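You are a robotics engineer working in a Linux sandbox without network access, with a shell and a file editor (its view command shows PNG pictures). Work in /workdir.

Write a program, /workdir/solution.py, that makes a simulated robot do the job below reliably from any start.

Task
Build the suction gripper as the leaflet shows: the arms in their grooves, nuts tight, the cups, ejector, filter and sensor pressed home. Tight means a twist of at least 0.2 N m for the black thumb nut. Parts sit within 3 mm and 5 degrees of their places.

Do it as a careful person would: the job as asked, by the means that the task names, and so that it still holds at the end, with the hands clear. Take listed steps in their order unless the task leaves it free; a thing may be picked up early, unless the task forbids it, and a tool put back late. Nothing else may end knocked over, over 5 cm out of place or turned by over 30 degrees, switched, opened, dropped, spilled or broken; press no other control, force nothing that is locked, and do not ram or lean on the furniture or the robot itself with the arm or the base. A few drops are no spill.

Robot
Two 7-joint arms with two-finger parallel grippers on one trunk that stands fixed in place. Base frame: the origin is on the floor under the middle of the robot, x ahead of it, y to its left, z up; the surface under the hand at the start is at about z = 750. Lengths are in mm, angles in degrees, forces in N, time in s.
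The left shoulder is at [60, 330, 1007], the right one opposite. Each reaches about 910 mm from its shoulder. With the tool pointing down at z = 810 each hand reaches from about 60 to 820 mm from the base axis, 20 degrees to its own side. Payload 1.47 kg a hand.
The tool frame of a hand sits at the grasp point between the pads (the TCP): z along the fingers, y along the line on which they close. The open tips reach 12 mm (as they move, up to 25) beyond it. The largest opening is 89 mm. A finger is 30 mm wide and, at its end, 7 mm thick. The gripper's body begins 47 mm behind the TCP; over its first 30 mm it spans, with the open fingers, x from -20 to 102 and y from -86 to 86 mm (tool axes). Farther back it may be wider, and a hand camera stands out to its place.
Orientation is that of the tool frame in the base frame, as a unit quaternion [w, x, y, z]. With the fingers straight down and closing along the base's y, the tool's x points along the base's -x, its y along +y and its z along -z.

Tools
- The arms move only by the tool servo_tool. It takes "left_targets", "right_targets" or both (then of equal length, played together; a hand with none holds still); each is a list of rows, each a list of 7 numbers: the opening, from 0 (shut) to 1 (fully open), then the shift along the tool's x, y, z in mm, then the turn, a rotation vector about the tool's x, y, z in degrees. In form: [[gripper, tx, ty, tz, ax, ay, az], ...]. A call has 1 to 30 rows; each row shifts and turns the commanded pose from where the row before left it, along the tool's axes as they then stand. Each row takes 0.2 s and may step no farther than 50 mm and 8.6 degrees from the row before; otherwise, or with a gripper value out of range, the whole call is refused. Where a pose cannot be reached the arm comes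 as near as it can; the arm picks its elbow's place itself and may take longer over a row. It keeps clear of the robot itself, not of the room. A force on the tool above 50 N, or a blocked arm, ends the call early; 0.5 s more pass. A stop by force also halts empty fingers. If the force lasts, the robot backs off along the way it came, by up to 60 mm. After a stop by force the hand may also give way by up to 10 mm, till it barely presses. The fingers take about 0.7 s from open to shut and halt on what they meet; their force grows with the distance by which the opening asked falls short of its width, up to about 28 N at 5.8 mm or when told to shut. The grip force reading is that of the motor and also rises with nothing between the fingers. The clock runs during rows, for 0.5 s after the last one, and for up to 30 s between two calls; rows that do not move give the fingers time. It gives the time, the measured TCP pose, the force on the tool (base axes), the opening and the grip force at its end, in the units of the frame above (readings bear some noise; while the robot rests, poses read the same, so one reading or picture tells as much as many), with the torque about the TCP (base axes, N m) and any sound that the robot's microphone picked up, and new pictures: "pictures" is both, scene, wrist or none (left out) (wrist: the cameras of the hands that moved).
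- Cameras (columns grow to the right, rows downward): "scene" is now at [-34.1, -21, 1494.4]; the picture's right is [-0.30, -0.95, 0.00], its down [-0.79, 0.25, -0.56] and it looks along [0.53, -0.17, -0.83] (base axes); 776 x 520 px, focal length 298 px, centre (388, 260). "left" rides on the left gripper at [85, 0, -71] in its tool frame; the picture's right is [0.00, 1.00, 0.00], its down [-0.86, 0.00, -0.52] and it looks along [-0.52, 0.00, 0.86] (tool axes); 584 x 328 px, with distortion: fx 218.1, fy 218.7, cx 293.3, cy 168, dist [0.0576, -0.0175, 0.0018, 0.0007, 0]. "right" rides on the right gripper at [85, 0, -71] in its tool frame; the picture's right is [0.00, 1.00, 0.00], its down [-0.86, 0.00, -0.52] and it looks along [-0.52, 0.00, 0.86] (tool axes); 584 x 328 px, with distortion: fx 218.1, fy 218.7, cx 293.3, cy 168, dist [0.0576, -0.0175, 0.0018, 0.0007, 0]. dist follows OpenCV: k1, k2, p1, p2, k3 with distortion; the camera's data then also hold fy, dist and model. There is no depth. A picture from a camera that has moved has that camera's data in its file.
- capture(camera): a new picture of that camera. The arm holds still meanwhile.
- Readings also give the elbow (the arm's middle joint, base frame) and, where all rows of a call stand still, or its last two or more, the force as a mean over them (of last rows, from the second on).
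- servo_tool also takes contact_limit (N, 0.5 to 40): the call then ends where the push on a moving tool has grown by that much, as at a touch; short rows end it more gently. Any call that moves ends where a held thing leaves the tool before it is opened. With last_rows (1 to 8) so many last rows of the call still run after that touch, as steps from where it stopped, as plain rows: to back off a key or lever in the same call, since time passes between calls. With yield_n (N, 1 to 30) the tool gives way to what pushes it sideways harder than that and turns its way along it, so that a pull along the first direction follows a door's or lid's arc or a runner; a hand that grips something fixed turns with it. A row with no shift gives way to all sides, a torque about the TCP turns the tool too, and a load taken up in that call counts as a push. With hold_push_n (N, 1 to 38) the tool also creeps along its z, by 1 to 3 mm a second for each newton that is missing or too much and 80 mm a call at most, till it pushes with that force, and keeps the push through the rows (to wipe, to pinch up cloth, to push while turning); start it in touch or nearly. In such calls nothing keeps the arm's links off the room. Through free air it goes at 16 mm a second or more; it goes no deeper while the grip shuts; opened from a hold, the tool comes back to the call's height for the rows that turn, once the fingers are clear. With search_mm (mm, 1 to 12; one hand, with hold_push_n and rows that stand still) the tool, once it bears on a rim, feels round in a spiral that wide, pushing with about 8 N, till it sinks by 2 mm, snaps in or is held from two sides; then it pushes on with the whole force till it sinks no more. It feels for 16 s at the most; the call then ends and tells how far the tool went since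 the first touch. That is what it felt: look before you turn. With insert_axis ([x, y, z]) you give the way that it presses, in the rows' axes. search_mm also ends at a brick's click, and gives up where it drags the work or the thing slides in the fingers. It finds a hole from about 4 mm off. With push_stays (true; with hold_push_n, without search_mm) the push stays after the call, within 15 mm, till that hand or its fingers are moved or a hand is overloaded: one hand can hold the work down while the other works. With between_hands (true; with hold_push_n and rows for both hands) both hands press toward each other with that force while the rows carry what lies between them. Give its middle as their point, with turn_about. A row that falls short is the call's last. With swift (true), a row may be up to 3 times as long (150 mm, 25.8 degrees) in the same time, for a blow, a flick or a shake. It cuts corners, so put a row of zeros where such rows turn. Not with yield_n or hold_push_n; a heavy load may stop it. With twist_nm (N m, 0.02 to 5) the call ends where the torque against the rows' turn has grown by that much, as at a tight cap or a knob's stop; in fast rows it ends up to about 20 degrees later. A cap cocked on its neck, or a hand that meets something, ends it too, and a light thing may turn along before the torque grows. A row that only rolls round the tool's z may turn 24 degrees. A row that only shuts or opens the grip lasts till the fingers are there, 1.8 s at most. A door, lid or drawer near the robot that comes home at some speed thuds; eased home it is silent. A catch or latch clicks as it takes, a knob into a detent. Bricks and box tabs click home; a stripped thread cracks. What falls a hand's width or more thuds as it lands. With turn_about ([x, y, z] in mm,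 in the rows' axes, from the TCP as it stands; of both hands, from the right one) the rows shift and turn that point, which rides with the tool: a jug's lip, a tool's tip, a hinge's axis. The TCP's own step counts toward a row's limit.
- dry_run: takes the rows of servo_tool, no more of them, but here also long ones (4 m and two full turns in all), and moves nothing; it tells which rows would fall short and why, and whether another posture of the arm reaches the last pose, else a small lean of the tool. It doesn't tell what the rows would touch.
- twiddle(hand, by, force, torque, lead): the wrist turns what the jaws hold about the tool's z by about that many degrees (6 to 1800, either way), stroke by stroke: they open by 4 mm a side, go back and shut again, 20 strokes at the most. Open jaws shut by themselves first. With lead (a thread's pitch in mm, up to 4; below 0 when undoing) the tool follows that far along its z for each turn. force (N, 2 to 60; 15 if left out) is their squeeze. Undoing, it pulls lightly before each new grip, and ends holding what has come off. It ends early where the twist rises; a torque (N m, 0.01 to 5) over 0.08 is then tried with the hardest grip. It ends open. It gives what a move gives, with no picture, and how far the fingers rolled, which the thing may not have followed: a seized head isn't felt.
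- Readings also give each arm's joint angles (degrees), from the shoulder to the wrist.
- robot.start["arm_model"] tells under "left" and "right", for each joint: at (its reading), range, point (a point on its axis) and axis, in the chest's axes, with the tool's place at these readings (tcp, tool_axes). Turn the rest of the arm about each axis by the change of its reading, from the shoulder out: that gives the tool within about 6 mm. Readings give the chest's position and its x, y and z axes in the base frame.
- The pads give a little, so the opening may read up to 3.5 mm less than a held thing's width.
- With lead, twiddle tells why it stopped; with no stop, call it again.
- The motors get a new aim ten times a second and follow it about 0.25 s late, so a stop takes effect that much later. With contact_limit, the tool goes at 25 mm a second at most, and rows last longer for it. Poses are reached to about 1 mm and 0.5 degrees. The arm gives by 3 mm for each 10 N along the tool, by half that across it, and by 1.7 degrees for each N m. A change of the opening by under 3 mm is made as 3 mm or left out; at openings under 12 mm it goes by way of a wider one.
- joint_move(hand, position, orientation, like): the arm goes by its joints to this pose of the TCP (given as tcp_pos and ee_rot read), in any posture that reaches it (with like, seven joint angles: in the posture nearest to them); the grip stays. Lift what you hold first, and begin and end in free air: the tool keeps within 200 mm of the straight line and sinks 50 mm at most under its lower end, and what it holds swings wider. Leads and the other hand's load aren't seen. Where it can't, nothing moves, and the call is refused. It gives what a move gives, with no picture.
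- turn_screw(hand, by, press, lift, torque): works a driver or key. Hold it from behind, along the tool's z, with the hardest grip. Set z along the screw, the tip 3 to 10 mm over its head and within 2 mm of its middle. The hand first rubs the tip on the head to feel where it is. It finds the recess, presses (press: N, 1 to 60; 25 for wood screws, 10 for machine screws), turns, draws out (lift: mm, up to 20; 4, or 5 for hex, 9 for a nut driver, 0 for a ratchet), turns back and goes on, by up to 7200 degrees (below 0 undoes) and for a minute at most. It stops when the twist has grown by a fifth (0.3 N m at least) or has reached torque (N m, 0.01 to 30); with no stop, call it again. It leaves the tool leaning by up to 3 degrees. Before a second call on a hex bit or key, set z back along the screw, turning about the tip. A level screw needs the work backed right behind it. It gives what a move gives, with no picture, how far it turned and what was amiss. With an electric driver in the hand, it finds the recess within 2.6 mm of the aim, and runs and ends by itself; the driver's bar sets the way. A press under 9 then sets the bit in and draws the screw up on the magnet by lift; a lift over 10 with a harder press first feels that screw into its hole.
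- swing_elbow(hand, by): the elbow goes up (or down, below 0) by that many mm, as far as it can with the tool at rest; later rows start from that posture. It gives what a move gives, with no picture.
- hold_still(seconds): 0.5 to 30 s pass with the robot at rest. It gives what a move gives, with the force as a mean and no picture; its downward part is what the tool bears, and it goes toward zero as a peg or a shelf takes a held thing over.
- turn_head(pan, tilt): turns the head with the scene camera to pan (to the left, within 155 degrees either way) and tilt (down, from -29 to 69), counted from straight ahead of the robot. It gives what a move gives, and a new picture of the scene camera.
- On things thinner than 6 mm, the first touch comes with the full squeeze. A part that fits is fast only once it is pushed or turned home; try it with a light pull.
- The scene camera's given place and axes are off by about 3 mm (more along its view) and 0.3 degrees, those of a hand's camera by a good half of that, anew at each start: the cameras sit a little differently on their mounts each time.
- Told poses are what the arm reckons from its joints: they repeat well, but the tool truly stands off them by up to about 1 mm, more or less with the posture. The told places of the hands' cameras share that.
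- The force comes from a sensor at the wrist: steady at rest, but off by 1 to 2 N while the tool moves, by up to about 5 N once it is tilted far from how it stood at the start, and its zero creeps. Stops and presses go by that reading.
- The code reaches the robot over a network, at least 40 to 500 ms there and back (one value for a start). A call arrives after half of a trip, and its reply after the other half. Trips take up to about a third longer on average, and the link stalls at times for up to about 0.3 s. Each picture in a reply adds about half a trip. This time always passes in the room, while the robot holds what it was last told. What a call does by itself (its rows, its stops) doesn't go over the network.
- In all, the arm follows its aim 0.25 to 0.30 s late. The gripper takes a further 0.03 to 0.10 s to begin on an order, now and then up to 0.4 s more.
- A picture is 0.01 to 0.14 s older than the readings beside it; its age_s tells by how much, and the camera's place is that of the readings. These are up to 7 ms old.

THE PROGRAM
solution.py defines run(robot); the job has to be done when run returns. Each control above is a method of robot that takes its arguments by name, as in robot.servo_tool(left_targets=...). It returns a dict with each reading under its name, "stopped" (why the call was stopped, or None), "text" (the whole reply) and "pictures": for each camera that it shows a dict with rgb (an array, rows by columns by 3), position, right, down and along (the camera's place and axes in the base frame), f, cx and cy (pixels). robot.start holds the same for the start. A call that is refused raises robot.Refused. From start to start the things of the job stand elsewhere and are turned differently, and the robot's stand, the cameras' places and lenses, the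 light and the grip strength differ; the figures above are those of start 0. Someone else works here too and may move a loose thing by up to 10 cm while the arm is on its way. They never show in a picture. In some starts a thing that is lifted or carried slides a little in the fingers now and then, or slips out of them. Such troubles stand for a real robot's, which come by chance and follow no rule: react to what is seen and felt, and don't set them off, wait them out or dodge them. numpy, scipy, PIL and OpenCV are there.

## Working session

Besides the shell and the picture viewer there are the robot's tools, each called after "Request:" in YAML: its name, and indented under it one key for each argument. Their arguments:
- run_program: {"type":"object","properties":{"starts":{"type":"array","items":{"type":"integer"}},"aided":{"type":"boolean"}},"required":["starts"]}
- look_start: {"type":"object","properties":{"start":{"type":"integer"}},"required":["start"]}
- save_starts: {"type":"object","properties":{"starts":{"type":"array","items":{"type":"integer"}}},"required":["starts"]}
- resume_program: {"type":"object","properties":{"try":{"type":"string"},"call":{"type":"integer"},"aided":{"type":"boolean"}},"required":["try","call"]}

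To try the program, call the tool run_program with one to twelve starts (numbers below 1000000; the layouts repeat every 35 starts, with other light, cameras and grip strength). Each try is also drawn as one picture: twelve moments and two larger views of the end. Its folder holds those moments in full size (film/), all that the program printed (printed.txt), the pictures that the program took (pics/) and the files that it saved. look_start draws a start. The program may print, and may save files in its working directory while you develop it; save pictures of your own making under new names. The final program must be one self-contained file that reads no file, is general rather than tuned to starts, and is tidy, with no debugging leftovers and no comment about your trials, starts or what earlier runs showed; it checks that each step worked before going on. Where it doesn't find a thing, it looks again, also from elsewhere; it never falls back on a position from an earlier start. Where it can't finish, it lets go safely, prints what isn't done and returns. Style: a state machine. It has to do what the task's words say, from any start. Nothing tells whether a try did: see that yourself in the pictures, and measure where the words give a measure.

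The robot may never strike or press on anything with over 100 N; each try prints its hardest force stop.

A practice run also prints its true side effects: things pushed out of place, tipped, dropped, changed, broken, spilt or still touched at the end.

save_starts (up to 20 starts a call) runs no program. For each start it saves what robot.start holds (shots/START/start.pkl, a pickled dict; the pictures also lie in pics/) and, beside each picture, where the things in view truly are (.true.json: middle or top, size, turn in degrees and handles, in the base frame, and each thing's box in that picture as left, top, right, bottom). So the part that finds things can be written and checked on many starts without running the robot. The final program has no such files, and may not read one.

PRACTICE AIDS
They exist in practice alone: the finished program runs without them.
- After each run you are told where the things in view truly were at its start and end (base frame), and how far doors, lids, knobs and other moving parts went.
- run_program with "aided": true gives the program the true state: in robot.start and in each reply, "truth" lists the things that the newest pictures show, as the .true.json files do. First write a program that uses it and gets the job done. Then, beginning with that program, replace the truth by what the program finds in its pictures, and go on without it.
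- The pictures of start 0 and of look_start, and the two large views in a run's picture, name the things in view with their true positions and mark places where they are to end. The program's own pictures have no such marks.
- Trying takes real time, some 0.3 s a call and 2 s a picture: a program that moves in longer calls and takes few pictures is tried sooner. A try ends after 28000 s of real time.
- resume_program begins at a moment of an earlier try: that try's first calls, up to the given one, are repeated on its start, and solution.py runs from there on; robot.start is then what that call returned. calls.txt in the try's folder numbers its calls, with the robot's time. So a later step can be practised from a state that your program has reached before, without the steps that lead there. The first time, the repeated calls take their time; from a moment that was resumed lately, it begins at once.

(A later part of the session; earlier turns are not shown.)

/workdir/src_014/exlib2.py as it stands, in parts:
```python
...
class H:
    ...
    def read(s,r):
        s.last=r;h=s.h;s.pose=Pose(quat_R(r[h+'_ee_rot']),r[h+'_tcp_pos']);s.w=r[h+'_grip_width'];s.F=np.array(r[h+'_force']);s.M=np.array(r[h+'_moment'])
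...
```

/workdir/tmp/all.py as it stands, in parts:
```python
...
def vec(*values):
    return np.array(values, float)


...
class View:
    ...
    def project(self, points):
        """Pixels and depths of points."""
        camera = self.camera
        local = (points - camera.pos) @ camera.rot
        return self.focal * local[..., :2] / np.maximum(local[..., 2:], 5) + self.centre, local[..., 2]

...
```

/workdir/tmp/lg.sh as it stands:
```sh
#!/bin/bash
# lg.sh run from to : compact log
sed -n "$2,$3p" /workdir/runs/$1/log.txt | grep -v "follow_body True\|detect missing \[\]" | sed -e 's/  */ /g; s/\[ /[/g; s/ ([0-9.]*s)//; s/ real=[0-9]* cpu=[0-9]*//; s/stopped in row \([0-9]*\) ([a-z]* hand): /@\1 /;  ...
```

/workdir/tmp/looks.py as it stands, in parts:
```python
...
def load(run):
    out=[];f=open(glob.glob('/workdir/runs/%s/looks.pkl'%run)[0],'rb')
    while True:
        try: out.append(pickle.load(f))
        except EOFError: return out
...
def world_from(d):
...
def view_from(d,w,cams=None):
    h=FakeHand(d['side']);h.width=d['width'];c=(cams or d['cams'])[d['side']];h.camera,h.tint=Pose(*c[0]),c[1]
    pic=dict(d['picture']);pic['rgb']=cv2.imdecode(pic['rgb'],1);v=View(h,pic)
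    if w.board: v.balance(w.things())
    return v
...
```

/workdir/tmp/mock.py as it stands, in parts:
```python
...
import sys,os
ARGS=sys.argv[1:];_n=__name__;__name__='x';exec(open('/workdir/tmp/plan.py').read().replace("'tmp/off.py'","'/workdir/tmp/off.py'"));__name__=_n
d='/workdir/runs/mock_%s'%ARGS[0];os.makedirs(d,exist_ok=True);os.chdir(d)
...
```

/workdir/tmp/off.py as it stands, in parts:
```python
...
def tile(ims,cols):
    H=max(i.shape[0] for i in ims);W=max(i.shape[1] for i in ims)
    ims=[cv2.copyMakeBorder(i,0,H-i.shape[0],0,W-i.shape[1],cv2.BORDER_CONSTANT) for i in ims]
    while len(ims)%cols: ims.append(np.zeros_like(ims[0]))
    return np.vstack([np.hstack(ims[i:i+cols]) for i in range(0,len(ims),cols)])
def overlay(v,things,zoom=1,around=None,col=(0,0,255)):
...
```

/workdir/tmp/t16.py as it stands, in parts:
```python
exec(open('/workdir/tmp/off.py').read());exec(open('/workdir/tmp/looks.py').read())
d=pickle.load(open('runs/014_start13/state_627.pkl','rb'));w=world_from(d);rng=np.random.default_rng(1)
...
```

View /workdir/tmp/o.png

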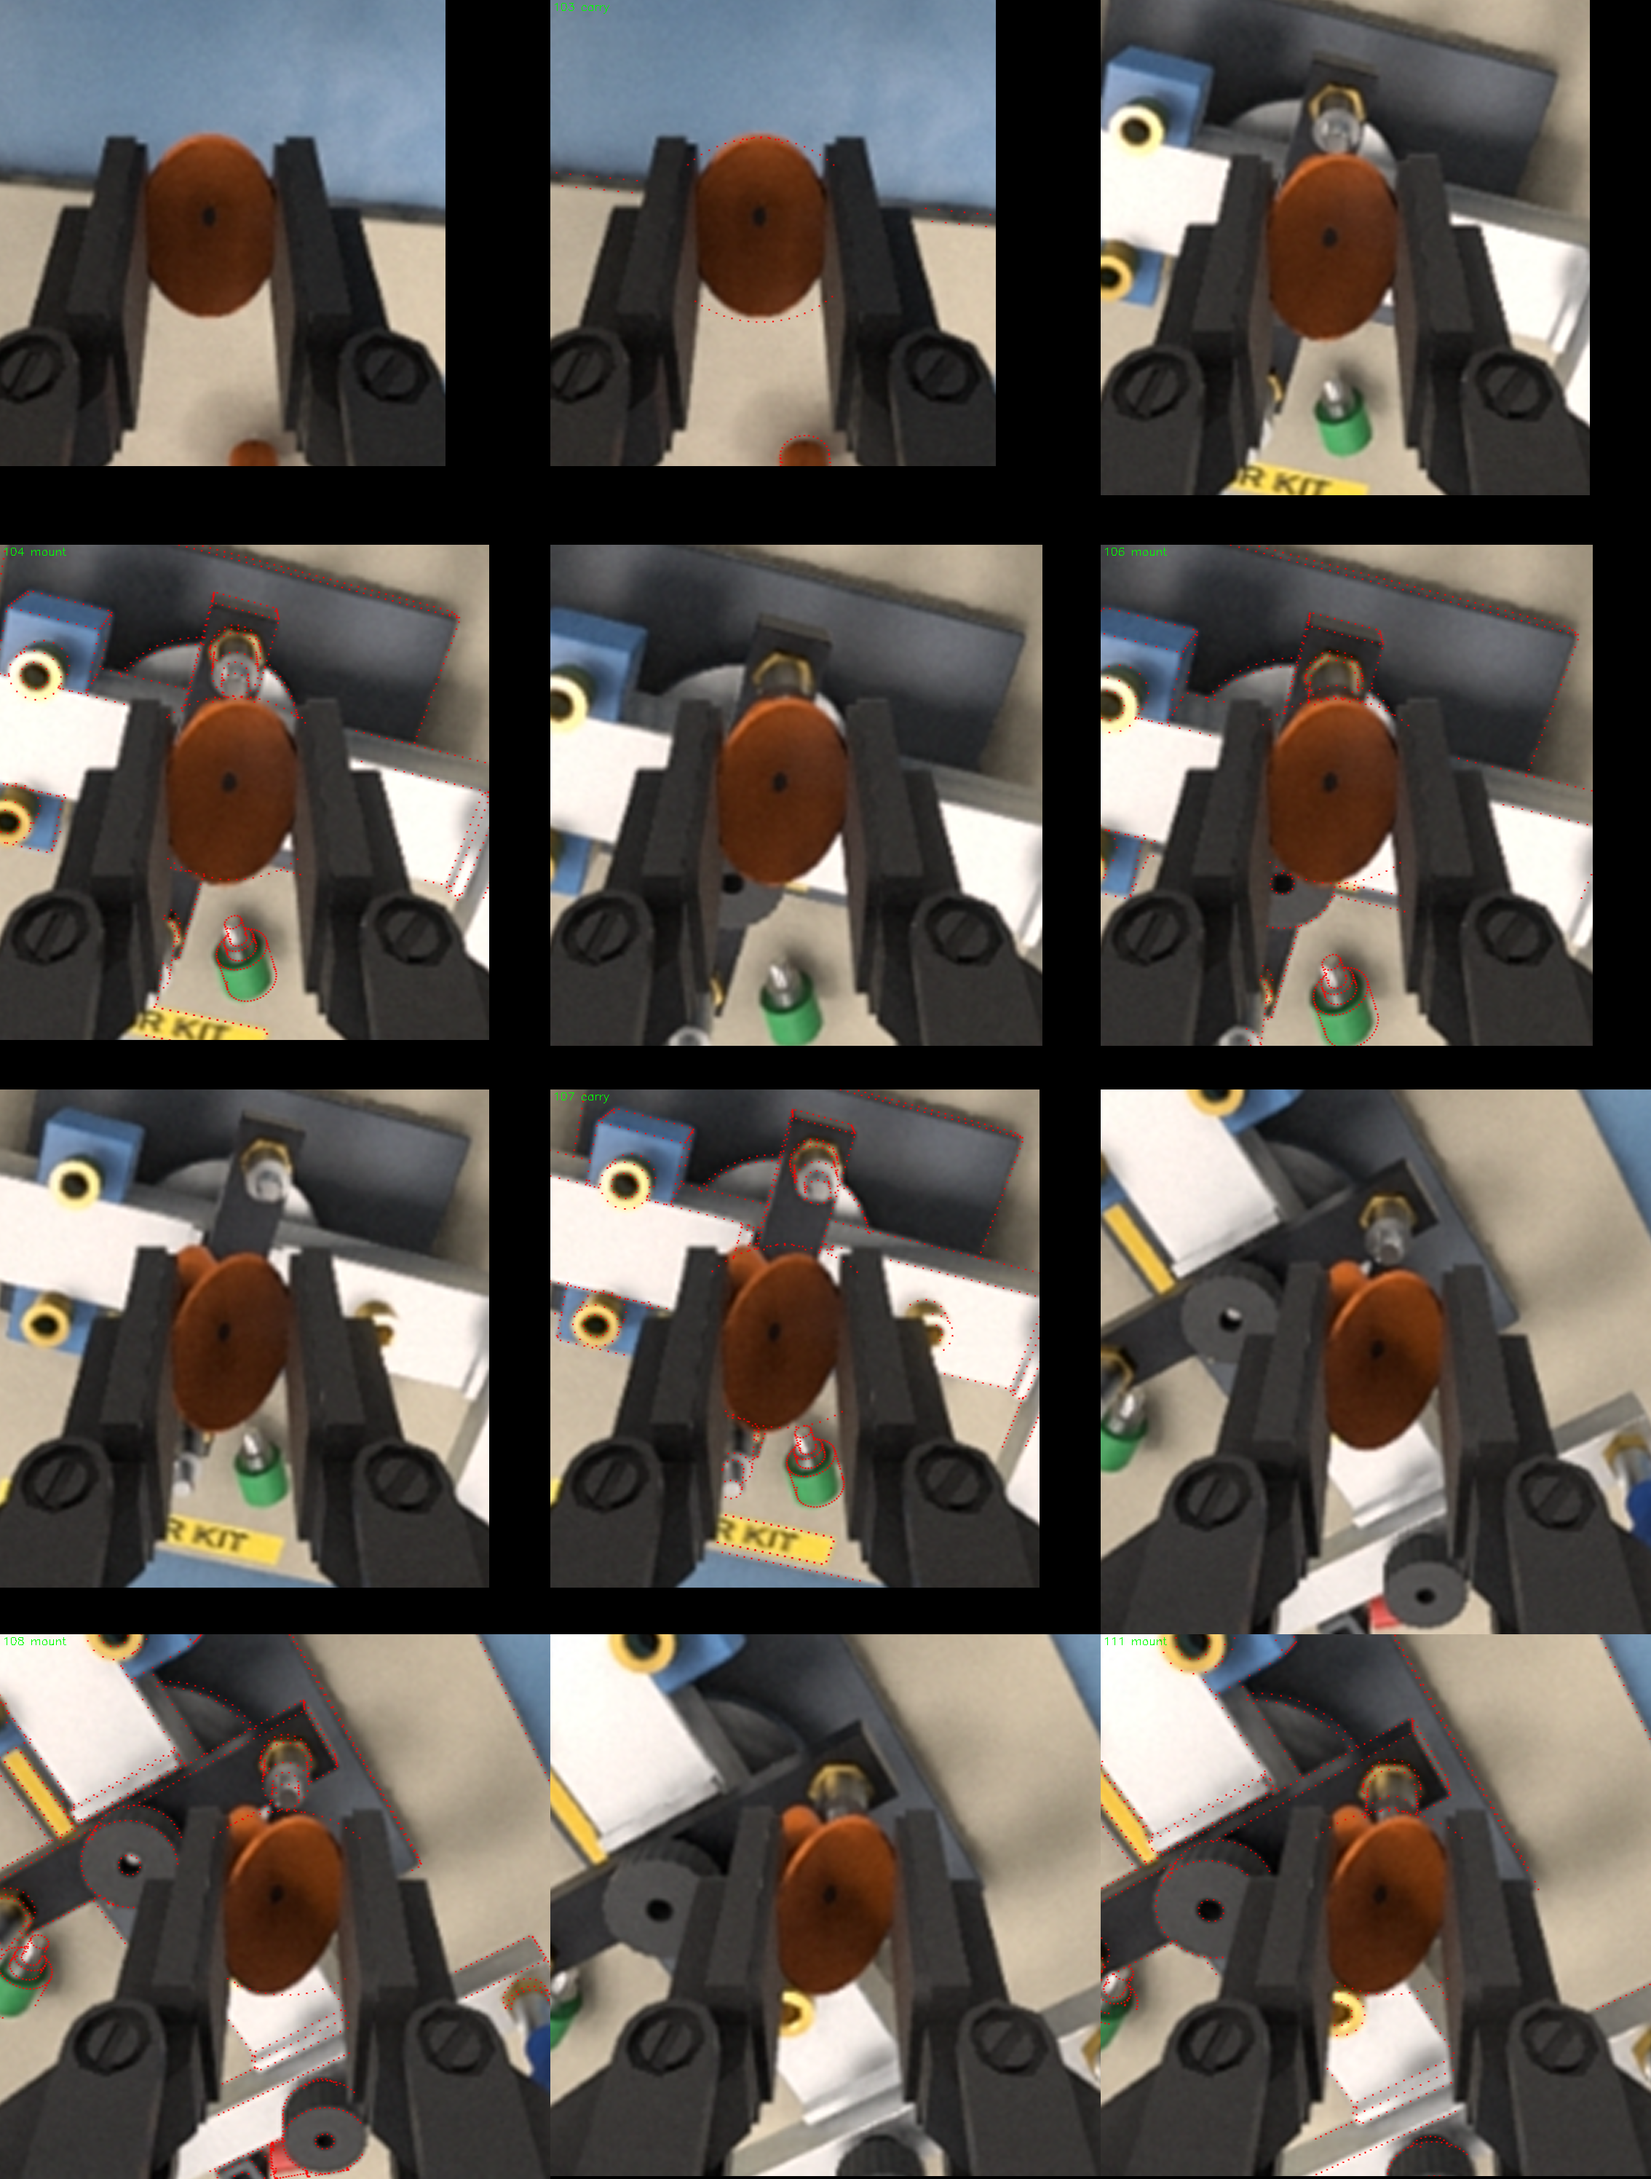

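```bash
cd /workdir; cat tmp/looks.py tmp/off.py
```

```text
# exec after off.py: load(run) -> list of dicts; build(d) -> (W, view, part, held)
def load(run):
    out=[];f=open(glob.glob('/workdir/runs/%s/looks.pkl'%run)[0],'rb')
    while True:
        try: out.append(pickle.load(f))
        except EOFError: return out
_laid={}
def world_from(d):
    w=World();sl=w.slots+w.sockets;w.board,w.body,w.leaflet=[d[k] and Pose(*d[k]) for k in('board','body','leaflet')]
    if w.leaflet:
        key=tuple(w.leaflet.pos)
        if key not in _laid: w.lay_out();_laid.clear();_laid[key]=(w.floor,w.bench,w.firm_bench)
        w.floor,w.bench,w.firm_bench=_laid[key]
    for k,p,s in d['parts']: w.parts.append(Part(KINDS[k],Pose(*p)));w.put(w.parts[-1],Pose(*p),None if s is None else sl[s])
    for s,f in zip(sl,d['flags']): s.fast,s.done=f
    return w
def view_from(d,w,cams=None):
    h=FakeHand(d['side']);h.width=d['width'];c=(cams or d['cams'])[d['side']];h.camera,h.tint=Pose(*c[0]),c[1]
    pic=dict(d['picture']);pic['rgb']=cv2.imdecode(pic['rgb'],1);v=View(h,pic)
    if w.board: v.balance(w.things())
    return v
def show(run,numbers,zoom=3,size=45,plain=True,cols=4,out='/workdir/tmp/o.png',at=None):
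    L=load(run);ims=[]
    for n in numbers:
        d=L[n];w=world_from(d);v=view_from(d,w)
        c=vec(*at) if at is not None else w.parts[d['part']].middle if d['part'] is not None else None
        around=None if c is None or not size else c+grid(*[(-size,size)]*3)
        if plain: ims.append(overlay(v,[],zoom,around))
        ims.append(overlay(v,w.things([SURROUNDINGS]),zoom,around));cv2.putText(ims[-1],'%d %s'%(n,d['state']),(3,14),0,.5,(0,255,0))
    cv2.imwrite(out,tile(ims,cols))
# offline helpers: exec(open('tmp/off.py').read())
import sys,pickle,glob,time,os
sys.path.insert(0,'/workdir/tmp');import build
exec(compile(build.source(build.ALL),'/workdir/tmp/all.py','exec'));open('/workdir/tmp/all.py','w').write(build.source(build.ALL))
np.set_printoptions(precision=2,suppress=True,linewidth=180)
BODIES=pickle.load(open('/workdir/tmp/bodies.pkl','rb'));TRUTH0=pickle.load(open('/workdir/tmp/truth0.pkl','rb'))
NAMES='OTHER TABLE BOARD SILVER STEEL BRASS BLACK PLATE BLOCK BLUE ORANGE RED GREEN WHITE YELLOW FINGER PAPER CLOTH HOLE GREY'.split()
KIND_OF={'long silver arm':LONG_ARM,'short black arm':SHORT_ARM,'black thumb nut':NUT,'blue bellows cup':BLUE_CUP,'orange flat cup':ORANGE_CUP,'red ejector':EJECTOR,'white filter':FILTER,'green vacuum sensor':SENSOR}
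class FakeHand:
    def __init__(s,side): s.side=side;s.camera=CAMERA_MOUNT;s.width=88.8;s.tint=np.zeros(3)
def load_shots(f):
    H={h:FakeHand(h) for h in SHOULDER};out=[]
    for s in pickle.load(open(f,'rb')):
        h=H[s['side']];h.width=s['width'];v=View(h,s['picture']);v.tag=s['tag'];v.truth=s['truth'];out.append(v)
    return int(f.split('start')[1].split('/')[0].split('_')[0]),H,out
def tile(ims,cols):
    H=max(i.shape[0] for i in ims);W=max(i.shape[1] for i in ims)
    ims=[cv2.copyMakeBorder(i,0,H-i.shape[0],0,W-i.shape[1],cv2.BORDER_CONSTANT) for i in ims]
    while len(ims)%cols: ims.append(np.zeros_like(ims[0]))
    return np.vstack([np.hstack(ims[i:i+cols]) for i in range(0,len(ims),cols)])
def overlay(v,things,zoom=1,around=None,col=(0,0,255)):
    im=cv2.resize(np.ascontiguousarray(v.rgb[...,::-1]),None,fx=zoom,fy=zoom,interpolation=cv2.INTER_CUBIC);P=Patch(v,things)
    for s,p in things:
        pts,_=s.edges(p.inverse()(v.camera.pos));uv,d=v.project(p(pts));ok=v.frames(uv)&(d>5)
        ok&=cv2.dilate(np.minimum(P.depth,1e4),np.ones((2,2)))[np.clip(uv[:,1].round().astype(int),0,327),np.clip(uv[:,0].round().astype(int),0,583)]>d-2
        for a in uv[ok]: cv2.circle(im,tuple(np.round(((a+.5)*zoom-.5)*4).astype(int)),2,col,-1,cv2.LINE_AA,2)
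    if around is not None:
        uv,_=v.project(around);lo=np.clip(uv.min(0),0,v.size-2).astype(int)*zoom;hi=np.clip(uv.max(0),2,v.size).astype(int)*zoom;im=im[lo[1]:hi[1],lo[0]:hi[0]]
    return im
def load_world(f,which='gt'):
    s,H,V=load_shots(f);d=pickle.load(open(f.replace('shots',which),'rb'));W=World()
    W.board,W.body,W.leaflet=Pose(*d['board']),Pose(*d['body']),Pose(*d['leaflet'])
    for h in H: H[h].camera=Pose(*d['cams'][h])
    W.parts=[Part(KINDS[k],Pose(r,p)) for k,r,p in d['parts']]
    W.lay_out()
    for v in V: v.balance(W.things())
    return s,H,V,W
```

```bash
cd /workdir; tmp/lg.sh 017_start10 1001 1200 200
```

```text
CHOOSE t=1420 call=567
 pick filter [395. -376.7 761.8] -> filter stages 3: right c38.9 lean 11 alpha 75 roll 0 open 44 at [400.5 -382.3 783.3]
APPROACH t=1420 call=567
 #568 joint r T12.6 p [611.2 -43.7 1052.6] F [-1.2 -0.1 1. ] w 88.7 
 #569 joint r T4.2 p [400.3 -382.9 838.5] F [-0.3 0. -0.1] w 88.7 
 #570 r n1 d[0. 0. 0.] T1.3 p [400.4 -382.8 838.6] F [-0.4 0. 0. ] w 43.5 
 #571 look 129
 refresh filter True est [403.9 -386.3 761.3] tilt 89.0 yaw 132.8 | true err [9.9 -9.3 0.3] tilt 90 yaw -139.0
 pick filter [403.9 -386.3 761.3] -> filter stages 3: left c23.3 lean 59 alpha 30 roll -6 open 44 at [386.4 -370.6 781.9]
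APPROACH t=1438 call=571
 #572 joint r T2.9 p [299.3 -560.1 1079.6] F [-0.7 0.2 -0.1] w 43.5 
 #573 joint l T2.3 p [399.5 219.7 1099.9] F [0.3 0.7 0.3] w 88.3 
 #574 joint l T2.5 p [356.5 -320.7 1037.7] F [-0.2 -0.2 0. ] w 88.3 
 #575 joint l T1.6 p [382.3 -374.9 837.6] F [-0.1 -0.4 -0.3] w 88.7 
 #576 l n1 d[0. 0. 0.] T1.4 p [382.3 -374.7 837.3] F [0. -0.1 -0.2] w 44.5 
 #577 look 130
 refresh filter False est [403.9 -386.3 761.3] tilt 89.0 yaw 132.8 | true err [9.9 -9.3 0.3] tilt 90 yaw -139.0
PRINT The filter is not where it was. 
SEARCH t=1448 call=577
 #578 joint l T2.5 p [357.2 -320.4 1038.4] F [0.1 -0.1 0.1] w 44.5 
 #579 joint l T2.7 p [399.6 219.8 1099.9] F [0. 0.6 -0.3] w 44.5 
 #580 joint l T2.3 p [299.9 560.7 1079.9] F [0.2 0.5 0. ] w 44.5 
 #581 joint r T3.6 p [416.3 -345.2 933. ] F [-0.8 -0.2 -0.4] w 43.5 
 #582 r n1 d[0. 0. 0.] T1.8 p [416.2 -345.4 933.1] F [-0.7 -0.1 -0.3] w 88.7 
 #583 look 131
 #584 joint r T6.9 p [405. -434.7 930.9] F [-0.5 0.2 -0.5] w 88.7 
 #585 look 132
CHOOSE t=1468 call=585
 pick filter [394.6 -376.4 761.9] -> filter stages 3: right c39.4 lean 29 alpha 60 roll 0 open 44 at [398.5 -380.7 785.3]
APPROACH t=1468 call=585
 #586 joint r T13.9 p [398.8 -380.6 840.3] F [-0.8 -0.3 -0.4] w 88.7 
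 #587 r n1 d[0. 0. 0.] T1.4 p [398.6 -380.6 840.3] F [-0.8 -0.3 -0.3] w 43.5 
 #588 look 133
 refresh filter True est [403.8 -386.4 761.3] tilt 89.0 yaw 130.3 | true err [9.8 -9.4 0.3] tilt 90 yaw -139.0
 pick filter [403.8 -386.4 761.3] -> filter stages 3: left c24.4 lean 59 alpha 30 roll 0 open 44 at [388.7 -368.6 782.1]
APPROACH t=1484 call=588
 #589 joint r T2.9 p [299.5 -560.2 1080.6] F [-1. 0. -0.3] w 43.5 
 #590 joint l T2.3 p [400. 219.7 1099.9] F [0. 0.8 -0.3] w 44.5 
 #591 joint l T3.0 p [388.8 -368.6 967.4] F [-0.4 -0.1 -0.2] w 44.5 
 #592 joint l T1.4 p [388.9 -368.6 837.2] F [0.4 -0.1 0.8] w 44.5 
 #593 look 134
 refresh filter True est [395.9 -380.4 772.4] tilt 8.0 yaw -19.8 | true err [1.9 -3.4 11.4] tilt 90 yaw -139.0
 pick filter [395.9 -380.4 772.4] -> filter stages 3: right c7.5 lean 8 alpha 0 roll -2 open 44 at [398.2 -381.2 789.7]
APPROACH t=1493 call=593
 #594 joint l T3.1 p [363.6 -314.3 1037.9] F [-0.4 -0.1 0.2] w 44.5 
 #595 joint l T2.9 p [399.5 220.5 1099.5] F [0.3 0.1 -0.2] w 44.5 
 #596 joint l T2.3 p [299.8 560.3 1080.2] F [0.4 0.6 -0.1] w 44.5 
 #597 joint r T1.8 p [397.8 -382.8 844.4] F [-0.4 0.3 0.2] w 43.5 
 #598 look 135
 refresh filter True est [402.8 -387.2 759.2] tilt 89.0 yaw 129.7 | true err [8.8 -10.2 -1.8] tilt 90 yaw -139.0
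 pick filter [402.8 -387.2 759.2] -> filter stages 3: left c25.2 lean 59 alpha 30 roll 0 open 44 at [387.9 -369.3 780. ]
APPROACH t=1503 call=598
 #599 joint r T2.9 p [300. -560.2 1080.1] F [-0.8 -0.3 -0.1] w 43.5 
 #600 joint l T2.4 p [400.3 219.4 1099.5] F [0.3 0.4 -0.2] w 44.5 
 #601 joint l T2.8 p [387.8 -369.2 1034.8] F [0.1 -0.1 0. ] w 44.5 
 #602 joint l T1.6 p [388.1 -368.9 834.4] F [0.2 -0.2 0. ] w 44.5 
 #603 look 136
 refresh filter False est [396.3 -379.9 772.2] tilt 3.3 yaw 7.3 | true err [2.3 -2.9 11.2] tilt 90 yaw -139.0
PRINT The filter is not where it was. 
SEARCH t=1513 call=603
 #604 joint l T2.5 p [388. -369.2 964.6] F [0.2 -0.2 0.1] w 44.5 
 #605 joint l T3.0 p [399.9 219.8 1099.8] F [0.5 0.4 0. ] w 44.5 
 #606 joint l T2.2 p [299.7 560.5 1080.2] F [0.4 0.1 0. ] w 44.5 
 #607 joint r T3.8 p [413.5 -331.6 930. ] F [-0.6 -0.6 -0.2] w 43.5 
 #608 r n1 d[0. 0. 0.] T1.3 p [413.6 -331.7 930.9] F [-0.4 -0.1 -0.3] w 88.7 
 #609 look 137
 #610 joint r T7.1 p [398.1 -429.5 931.4] F [-0.3 -0.1 -0.4] w 88.7 
 #611 look 138
CHOOSE t=1533 call=611
 pick filter [394.7 -376.4 761.7] -> filter stages 3: right c39.6 lean 16 alpha 75 roll 0 open 44 at [394.2 -375.9 783.3]
APPROACH t=1533 call=611
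 #612 joint r T14.4 p [393.9 -376.3 838.4] F [-0.5 -0.1 -0.1] w 88.7 
 #613 r n1 d[0. 0. 0.] T1.4 p [394.1 -375.4 838.8] F [-0.5 -0.2 -0.3] w 44.1 
 #614 look 139
 refresh filter True est [404.2 -386.5 761.4] tilt 88.3 yaw 132.5 | true err [10.2 -9.5 0.4] tilt 90 yaw -139.0
 pick filter [404.2 -386.5 761.4] -> filter stages 3: left c24.2 lean 58 alpha 30 roll 0 open 44 at [388.6 -369.4 782.5]
APPROACH t=1549 call=614
 #615 joint r T2.7 p [299.5 -560. 1080. ] F [-0.5 -0.2 -0.5] w 44.1 
 #616 joint l T2.3 p [400. 219.5 1099.9] F [0.5 0.3 -0.2] w 44.5 
 #617 joint l T3.0 p [388.3 -370.1 967.6] F [0.2 -0.1 0. ] w 44.5 
 #618 joint l T1.3 p [388.3 -370.2 837.5] F [0.4 0.4 0.1] w 44.5 
 #619 look 140
 refresh filter True est [404.2 -387.9 761.5] tilt 88.4 yaw 132.7 | true err [10.2 -10.9 0.5] tilt 90 yaw -139.0
 pick filter [404.2 -387.9 761.5] -> filter stages 3: left c21.3 lean 58 alpha 30 roll 0 open 44 at [388.5 -370.9 782.5]
GRASP t=1558 call=619
 #620 l n1 d[-0.1 -1.4 0. ] T1.9 p [388.3 -370.9 837.5] F [0.4 0.2 -0.1] w 44.5 
 #621 l n9 d[-0. 0. -45.] T2.6 p [388.7 -370.6 791.9] F [0.3 0.1 -0.1] w 44.5 
 #622 l n7 d[0. 0. -10.] T2.1 p [388.3 -370.4 782.7] F [0.5 -0.4 0.2] w 44.5 
 #623 l n1 d[0. 0. 0.] T1.4 p [388. -370.2 782.9] F [0.1 -0.9 0.7] w 20.7 
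 #624 l n5 d[0. -0. 15.] T1.8 p [388.3 -370.3 797.8] F [0.2 0. -0.2] w 20.7 
 #625 l n8 d[0. -0. 40.] T2.4 p [388. -370.7 838.2] F [0.1 0. -0.5] w 20.7 
CARRY t=1570 call=625
 #626 look 141
 trace filter q1.2 est [404.3 -387.9 817. ] tilt 88.6 yaw 132.8 | true err [10.3 -11.9 1. ] tilt 90 yaw -138.0
 place filter tilt 0 left c9.8 lean 30 alpha 30 roll -0 open 44 at [605.8 -1.6 871.7]
 #627 joint l T2.4 p [387.6 -370.9 967.9] F [0.3 -0.3 -0.4] w 20.7 
 #628 joint l T4.5 p [554.5 29.7 1108.8] F [0.5 0. 0.3] w 20.3 
 #629 joint l T1.4 p [605.3 -2.1 908.5] F [0. -0.1 -0.1] w 20.3 
MOUNT t=1578 call=629
 #630 look 142
 trace filter q1.1 est [615.8 -18.9 883.3] tilt 1.2 yaw -61.0 | true err [-1.2 0.1 -16.7] tilt 178 yaw 48.0
 #631 l n4 d[-2.9 1.5 -15. ] T2.2 p [602.7 0.1 893.8] F [0.2 0.1 0.3] w 20.3 
 line_up off 2.84
 #632 look 143
 trace filter q1.1 est [613.1 -17.7 870.7] tilt 1.2 yaw 104.0 | true err [-0.9 0.3 -15.3] tilt 179 yaw 48.0
 #633 l n2 d[-0.6 -0.8 -9.6] T1.7 p [602.5 -0.8 883.3] F [0.3 0.1 0.2] w 20.3 
 line_up off 1.12
 #634 look 144
 trace filter q0.9 est [612.8 -18.4 860.3] tilt 0.2 yaw -123.4 | true err [-1.2 -0.4 -14.7] tilt 178 yaw 48.0
 #635 l n1 d[-0.5 0.6 0.5] T1.6 p [601.7 -0.8 885.1] F [0.3 0. 0. ] w 20.3 
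 line_up off 0.82
INSERT t=1584 call=635
 #636 l n11 d[0. -0. -15.] T3.0 p [601.8 -0.6 869.3] F [0.1 0. 0. ] w 20.3 
PRINT the filter met nothing at its place. 
RECOVER t=1587 call=636
 #637 l n6 d[-0. -0. 15.] T2.0 p [601.4 -0.8 884.9] F [0.3 0. -0.3] w 20.3 
 #638 l n8 d[-0.1 -0.1 40. ] T2.4 p [601.8 0.1 924.4] F [0.5 0. -0.2] w 20.3 
CARRY t=1591 call=638
 #639 look 145
 trace filter q0.6 est [612.6 -17.5 899.4] tilt 0.5 yaw -63.5 | true err [-1.4 0.5 -16.6] tilt 178 yaw 48.0
 place filter tilt 0 left c12.5 lean 31 alpha 31 roll 0 open 44 at [598.4 -9.8 872.9]
 #640 joint l T2.2 p [601. -0.3 983.9] F [0.3 -0.1 -0.1] w 20.3 
 #642 joint l T4.0 p [582.6 -12.2 961.5] F [0.4 0.2 -0.3] w 20.3 
 #643 joint l T3.7 p [598.1 -9.9 1039.7] F [0.7 -0.2 -0.7] w 20.3 
 #644 joint l T1.3 p [598.6 -9.3 909.8] F [0.7 0.1 -0.6] w 20.3 
MOUNT t=1603 call=644
 #645 look 146
 trace filter q0.9 est [616.9 -19.5 884.9] tilt 0.0 yaw 34.0 | true err [-1.1 0.5 -16.1] tilt 177 yaw 78.0
 #646 l n4 d[-4. 1.7 -15. ] T2.2 p [594.6 -8.2 894.5] F [0.8 0.2 -0.7] w 20.3 
 line_up off 4.44
 #647 look 147
 trace filter q0.8 est [613.1 -18.1 869.6] tilt 0.3 yaw 116.3 | true err [-0.9 -0.1 -16.4] tilt 177 yaw 78.0
 #648 l n2 d[0.1 0.4 -8.1] T1.7 p [594.2 -8.2 886.5] F [0.5 0.3 -0.6] w 20.3 
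 line_up off 0.67
 #649 look 148
 trace filter q0.8 est [612.7 -17.7 863.3] tilt 0.6 yaw 170.2 | true err [-1.3 0.3 -14.7] tilt 177 yaw 78.0
 #650 l n1 d[0.7 -0.1 -1.5] T1.5 p [595.3 -8.2 885.4] F [0.6 0. -1.2] w 20.3 
 line_up off 0.35
INSERT t=1608 call=650
 #651 l n10 d[0. 0. -14.2] T2.8 p [595.4 -7.5 871.3] F [0.7 0.3 -0.6] w 20.3 
PRINT the filter met nothing at its place. 
RECOVER t=1611 call=651
 #652 l n5 d[-0. -0. 15.] T1.8 p [595. -7.8 886.4] F [0.8 0.1 -0.8] w 20.3 
 #653 l n9 d[-0. -0.1 40. ] T2.6 p [595.3 -8.2 926.2] F [0.6 0.4 -0.6] w 20.3 
LAY_DOWN t=1615 call=653
 #654 joint l T1.7 p [595.1 -7.4 1126.4] F [0.9 0.4 -0.4] w 20.3 
 #655 joint l T2.6 p [378.7 0.2 856.5] F [0.9 0.3 -1. ] w 20.3 
LET_GO t=1620 call=655
 #656 l n30 d[-0. -0. -45.] T6.7 p [377.9 -0.2 810.7] F [0.8 0.2 -0.7] w 20.3 
 #657 l n30 d[-0. -0. -45.] T5.1 p [377.4 -0.6 780.9] F [1. 0.4 -1. ] w 20.3 @21 TOUCH
 #658 l n1 d[0. 0. 0.] T1.1 p [377.4 -0.6 780.9] F [1. 0.4 -1.1] w 44.1 
 #659 l n6 d[-0. 0. 15.] T2.0 p [377.5 -0.2 796.5] F [0.7 0.3 -0.8] w 44.5 
 #660 l n8 d[-0. 0. 40.] T2.4 p [377.1 -0.2 835.9] F [1. 0.2 -1. ] w 44.5 
SEARCH t=1637 call=660
 #661 joint l T3.0 p [299.4 560.5 1080. ] F [0.6 0.6 -0.5] w 44.5 
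 #662 joint r T3.9 p [611.7 -18.2 920.6] F [-0.4 -0.3 -0.5] w 44.1 
 #663 r n1 d[0. 0. 0.] T1.4 p [611.6 -18.1 920.4] F [-0.5 -0.4 -0.6] w 88.7 
 #664 look 149
 #665 joint r T6.2 p [525.2 -56.4 970.6] F [-0.4 -0.1 -0.4] w 88.7 
 #666 joint r T1.3 p [577.9 -26.4 910.7] F [-0.2 -0.6 -0.6] w 88.7 
 #667 look 150
 trace filter q-1.4 est [613.7 -16.7 847.8] tilt 0.6 yaw -7.9 | true err [215.7 -16.7 76.8] tilt 180 yaw 108.0
 follow_part filter [-0.1 0. 0.7] 0.6
 #668 joint r T2.2 p [526. -56.8 971. ] F [-0.4 -0.5 -0.7] w 88.7 
 #669 joint r T5.5 p [351.2 26.1 934. ] F [-0.4 -0.5 -0.2] w 88.7 
 #670 look 151
 #671 joint r T6.1 p [377.1 -42.7 933.1] F [-0.3 -0.3 -0.4] w 88.7 
 #672 look 152
 detect missing [('filter', 1)]
 detect missing [('filter', 1)]
 detect missing [('filter', 1)]
CHOOSE t=1666 call=672
SEARCH t=1666 call=672
 #673 joint r T6.5 p [613.1 -16.6 919.5] F [0.2 -0.1 -0.7] w 88.7 
 #674 look 153
 #675 joint r T6.2 p [526.7 -55. 969.7] F [0. -0.4 -0.5] w 88.7 
 #676 joint r T1.3 p [578.5 -24.7 909.9] F [-0.7 -0.8 0.3] w 88.7 
 #677 look 154
 trace filter q-1.3 est [614. -16.8 847.5] tilt 0.6 yaw 27.0 | true err [216. -16.8 76.5] tilt 180 yaw 108.0
 follow_part filter [-0. -0. 0.6] 0.6
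 #678 joint r T2.6 p [446.5 -123.7 1006.2] F [-0.1 -0.5 -0.4] w 88.7 
 #679 look 155
 #680 joint r T6.3 p [399.8 -269.1 968.7] F [-0.5 -0.2 -0.7] w 88.7 
```

```bash
cd /workdir; python - <<'E'
exec(open('/workdir/tmp/off.py').read());exec(open('/workdir/tmp/looks.py').read())
L=load('017_start10');ims=[]
for n in [129,130,131,133,134,139,140,141,142,151,152]:
    d=L[n];w=world_from(d);v=view_from(d,w)
    t=[t for t in d['truth'] if t['name']=='white filter']
    c=vec(*t[0]['centre']) if t else vec(394,-377,761)
    im=overlay(v,[],1)
    uv,dd=v.project(c[None]);r=int(45*v.focal/dd[0]);u,vv=uv[0].astype(int)
    im=cv2.getRectSubPix(np.ascontiguousarray(v.rgb[...,::-1]),(2*r,2*r),(float(u),float(vv)))
    im=cv2.resize(im,(330,330),interpolation=cv2.INTER_CUBIC);cv2.putText(im,str(n),(3,14),0,.5,(0,255,0));ims.append(im)
cv2.imwrite('tmp/o.png',tile(ims,4))
E
```

```text
(no output)
```

View /workdir/tmp/o.png

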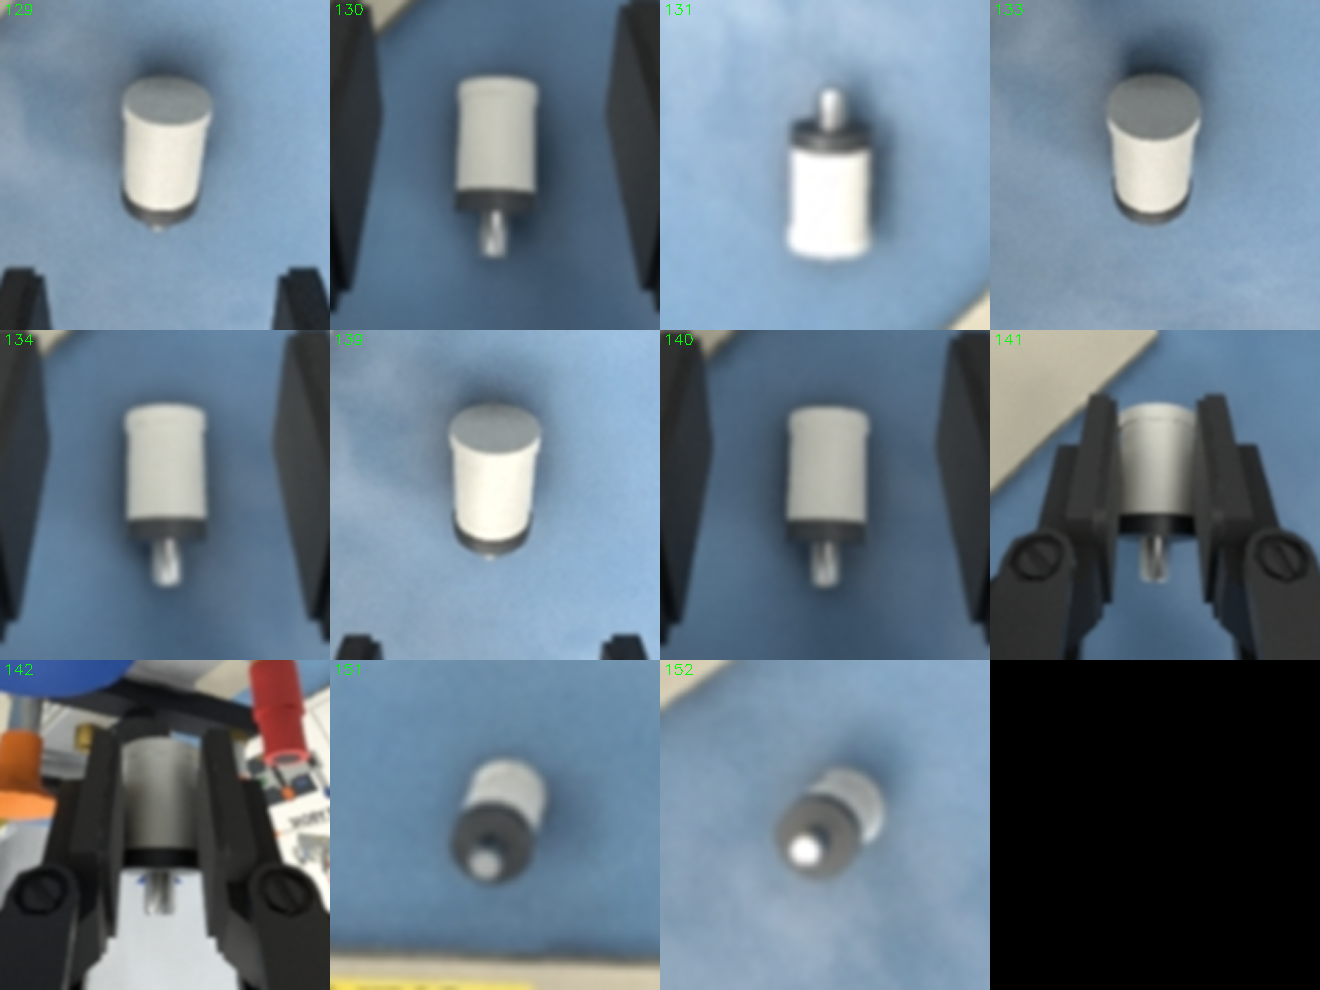

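```bash
cd /workdir; cat src/colours.txt; cat tmp/learn.py; cat tmp/t13.py; ls runs | cut -c1-3 | uniq -c
```

```text
    50, 490, 0, 0, 80, 15, 15, 0, 0, 50, 490, 0, 0, 80, 15, 15, 0, 0,  # other
    88, 501, -24, 18, 13, 4, 2, 16, -11, 12, 458, -23, 19, 33, 4, 3, -1, 2,  # table
    88, 525, 4, -11, 12, 1, 1, 0, 0, 12, 477, 4, -11, 33, 2, 2, 1, -1,  # board
    81, 531, 0, -1, 29, 2, 2, 6, -2, 17, 498, 1, -8, 15, 2, 2, 0, 4,  # silver
    67, 508, -1, -1, 29, 2, 2, 7, -3, 27, 486, 2, -10, 18, 3, 5, 0, 5,  # steel
    74, 480, 14, -52, 33, 3, 11, -8, 29, 23, 443, 1, -39, 15, 7, 11, 42, -36,  # brass
    67, 439, -3, 3, 33, 2, 3, 5, -6, 31, 378, 0, -4, 24, 3, 4, 3, -4,  # black
    63, 462, -6, 7, 19, 2, 2, 6, -6, 36, 407, -6, 4, 26, 3, 4, 7, -9,  # plate
    33, 490, -26, 23, 26, 6, 4, 4, -4, 66, 467, -39, 30, 26, 4, 2, -5, 0,  # block
    64, 480, -47, 54, 14, 4, 2, 33, -26, 34, 436, -39, 53, 28, 6, 4, 13, -8,  # blue
    81, 494, 55, -76, 12, 4, 6, -43, 96, 17, 431, 62, -74, 23, 4, 11, -2, -7,  # orange
    76, 480, 86, -6, 17, 6, 2, -57, 5, 21, 439, 84, -9, 20, 16, 4, 23, 4,  # red
    71, 474, -69, -43, 19, 7, 4, 43, 18, 28, 432, -62, -36, 30, 16, 9, 43, 14,  # green
    65, 551, 2, -3, 10, 2, 2, -8, 5, 35, 517, 0, -4, 20, 2, 4, 0, 0,  # white
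    54, 520, 10, -77, 12, 3, 13, -18, 146, 46, 490, 10, -72, 21, 2, 12, -4, 23,  # yellow
    68, 402, -1, 0, 17, 2, 3, 2, -3, 31, 358, -5, 4, 38, 4, 4, -7, 7,  # finger
    81, 543, 2, -5, 13, 2, 1, 4, 0, 15, 458, -2, 0, 30, 4, 5, 7, -9,  # paper
    80, 538, 0, 0, 25, 2, 2, 4, -2, 20, 445, -1, 0, 40, 3, 4, 0, 0,  # cloth
    70, 350, 0, 0, 30, 4, 5, 0, 0, 30, 380, 10, -30, 40, 10, 25, 0, 0,  # hole
    51, 474, -3, 2, 12, 2, 2, 1, -1, 48, 422, -1, -2, 27, 2, 3, 1, 0,  # grey
exec(open('tmp/off.py').read())
def collect(files):
    D={m:[] for m in range(20)}
    for f in files:
        s,H,V,W=load_world(f)
        for v in V:
            P=Patch(v,W.things());F=np.stack(P.features,-1)
            near=cv2.dilate((P.material==FINGER).view(np.uint8),np.ones((9,9),np.uint8))>0
            for m in np.unique(P.material):
                n=5 if m in(TABLE,BOARD,CLOTH,PAPER) else 13 if m==FINGER else 3
                k=cv2.erode((P.material==m).view(np.uint8),np.ones((n,n),np.uint8))>0
                if m!=FINGER: k&=~near
                if m==TABLE:
                    p=W.board.inverse()(P.eye+P.rays*np.minimum(P.depth,2000)[...,None]);k&=(p[...,0]>-400)&(p[...,0]<260)&(abs(p[...,1])<480)
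                if m in (TABLE,BOARD):
                    close=cv2.dilate((~np.isin(P.material,(TABLE,BOARD,FINGER,OTHER,YELLOW))).view(np.uint8),np.ones((17,17),np.uint8))>0
                    k&=close|(np.random.default_rng(0).random(k.shape)<.12)
                x=F[k];cap=1500 if n>3 else 500
                if len(x)>cap: x=x[np.random.default_rng(0).choice(len(x),cap,False)]
                D[m].append(x)
    return {m:np.vstack(x).astype(float) for m,x in D.items() if x}
def em(x,m,one=0):
    x=x[np.random.default_rng(0).permutation(len(x))[:40000]]
    r=(x[:,0]>np.percentile(x[:,0],12 if m in(TABLE,BOARD) else 35)).astype(float);r=r*0+.5 if one else r;R=np.c_[r,1-r];U=np.ones_like(R)
    for it in range(25):
        rows=[];L=[]
        for c in (0,1):
            w=R[:,c]*U[:,c];mu=(w@x)/w.sum();d=x-mu;sl=(w*d[:,0])@d[:,1:]/((w*d[:,0])@d[:,0]);e=np.c_[d[:,0],d[:,1:]-d[:,:1]*sl]
            sd=np.sqrt(w@e**2/R[:,c].sum()+np.square((.06,.012,.012)));off=((e/sd)**2).sum(1);sh=np.clip(R[:,c].mean(),.05,.95)
            U[:,c]=11/(8+off);L.append(np.log(sh/sd.prod())-2.76-5.5*np.log1p(off/8));rows.append(np.r_[sh,mu,sd,sl])
        L=np.exp(np.array(L).T);R=L/(L.sum(1,keepdims=True)+np.exp(-5))
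    return np.array(rows)
for it in range(int(sys.argv[2])):
    D=collect(sorted(glob.glob(sys.argv[1])))
    for m,x in D.items():
        if m in (HOLE,): COLOURS[m]=[[.7,3.5,0,0,.3,.04,.05,0,0],[.3,3.8,.1,-.3,.4,.1,.25,0,0]]
        elif m==CLOTH: COLOURS[m]=[[.8,5.33,0,0,.25,.02,.02,.04,-.02],[.2,4.4,-.01,0,.4,.03,.04,0,0]]
        elif m==OTHER: COLOURS[m]=[[.5,4.9,0,0,.8,.15,.15,0,0]]*2
        elif m in (TABLE,BOARD):
            cut=np.percentile(x[:,0],10);a=em(x[x[:,0]>cut],m,1)[0];b=em(x[x[:,0]<=cut],m,1)[0];a[0]=.88;b[0]=.12;b[4]=.33;COLOURS[m]=a,b
        else: COLOURS[m]=em(x,m)
    off=COLOURS[BOARD,0,1:4]-(5.25,.04,-.11);COLOURS[:,:,1:4]-=off*(np.arange(20)[:,None,None]!=OTHER)*(np.arange(20)[:,None,None]!=HOLE)
open('src/colours.txt','w').write(''.join('    %s,  # %s\n'%(', '.join('%d'%round(100*x) for x in COLOURS[m].ravel()),NAMES[m].lower()) for m in range(20)))
print(open('src/colours.txt').read())
# refresh on all stored approach looks, against truth
exec(open('/workdir/tmp/off.py').read());exec(open('/workdir/tmp/looks.py').read())
import collections
C=collections.Counter();t0=time.time()
for f in sorted(glob.glob('runs/%s/looks.pkl'%sys.argv[1])):
    run=f.split('/')[1];L=load(run)
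    for n,d in enumerate(L):
        if d['state']!='approach' or d['part'] is None: continue
        k=KINDS[d['parts'][d['part']][0]]
        if len(sys.argv)>2 and k.name.split()[-1] not in sys.argv[2]: continue
        w=world_from(d);v=view_from(d,w);p=w.parts[d['part']];m0=p.middle
        T=[t for t in d['truth'] or [] if KIND_OF.get(t['name']) is k and 'centre' in t and norm(m0-t['centre'])<25]
        ok=w.refresh(p,v)
        if not T: C['none',ok]+=1;ok and print(run,n,k.name,'PHANTOM',p.middle);continue
        t=min(T,key=lambda t:norm(m0-t['centre']));e=p.middle-t['centre'];dt=angle(p.pose.axis,Z)-t['tilt']
        bad=not ok or norm(e)>4 or abs(dt)>14;C['there','bad' if bad else 'good']+=1
        if bad: print(run,n,k.name,ok,e,'tilt',t['tilt'],'est %.0f'%angle(p.pose.axis,Z))
print(C,time.time()-t0)
      1 002
      1 004
      1 005
      4 006
      1 007
      2 008
      6 009
      4 010
      6 011
      2 012
      8 013
     12 014
      6 015
      4 016
     12 017
      4 moc
```

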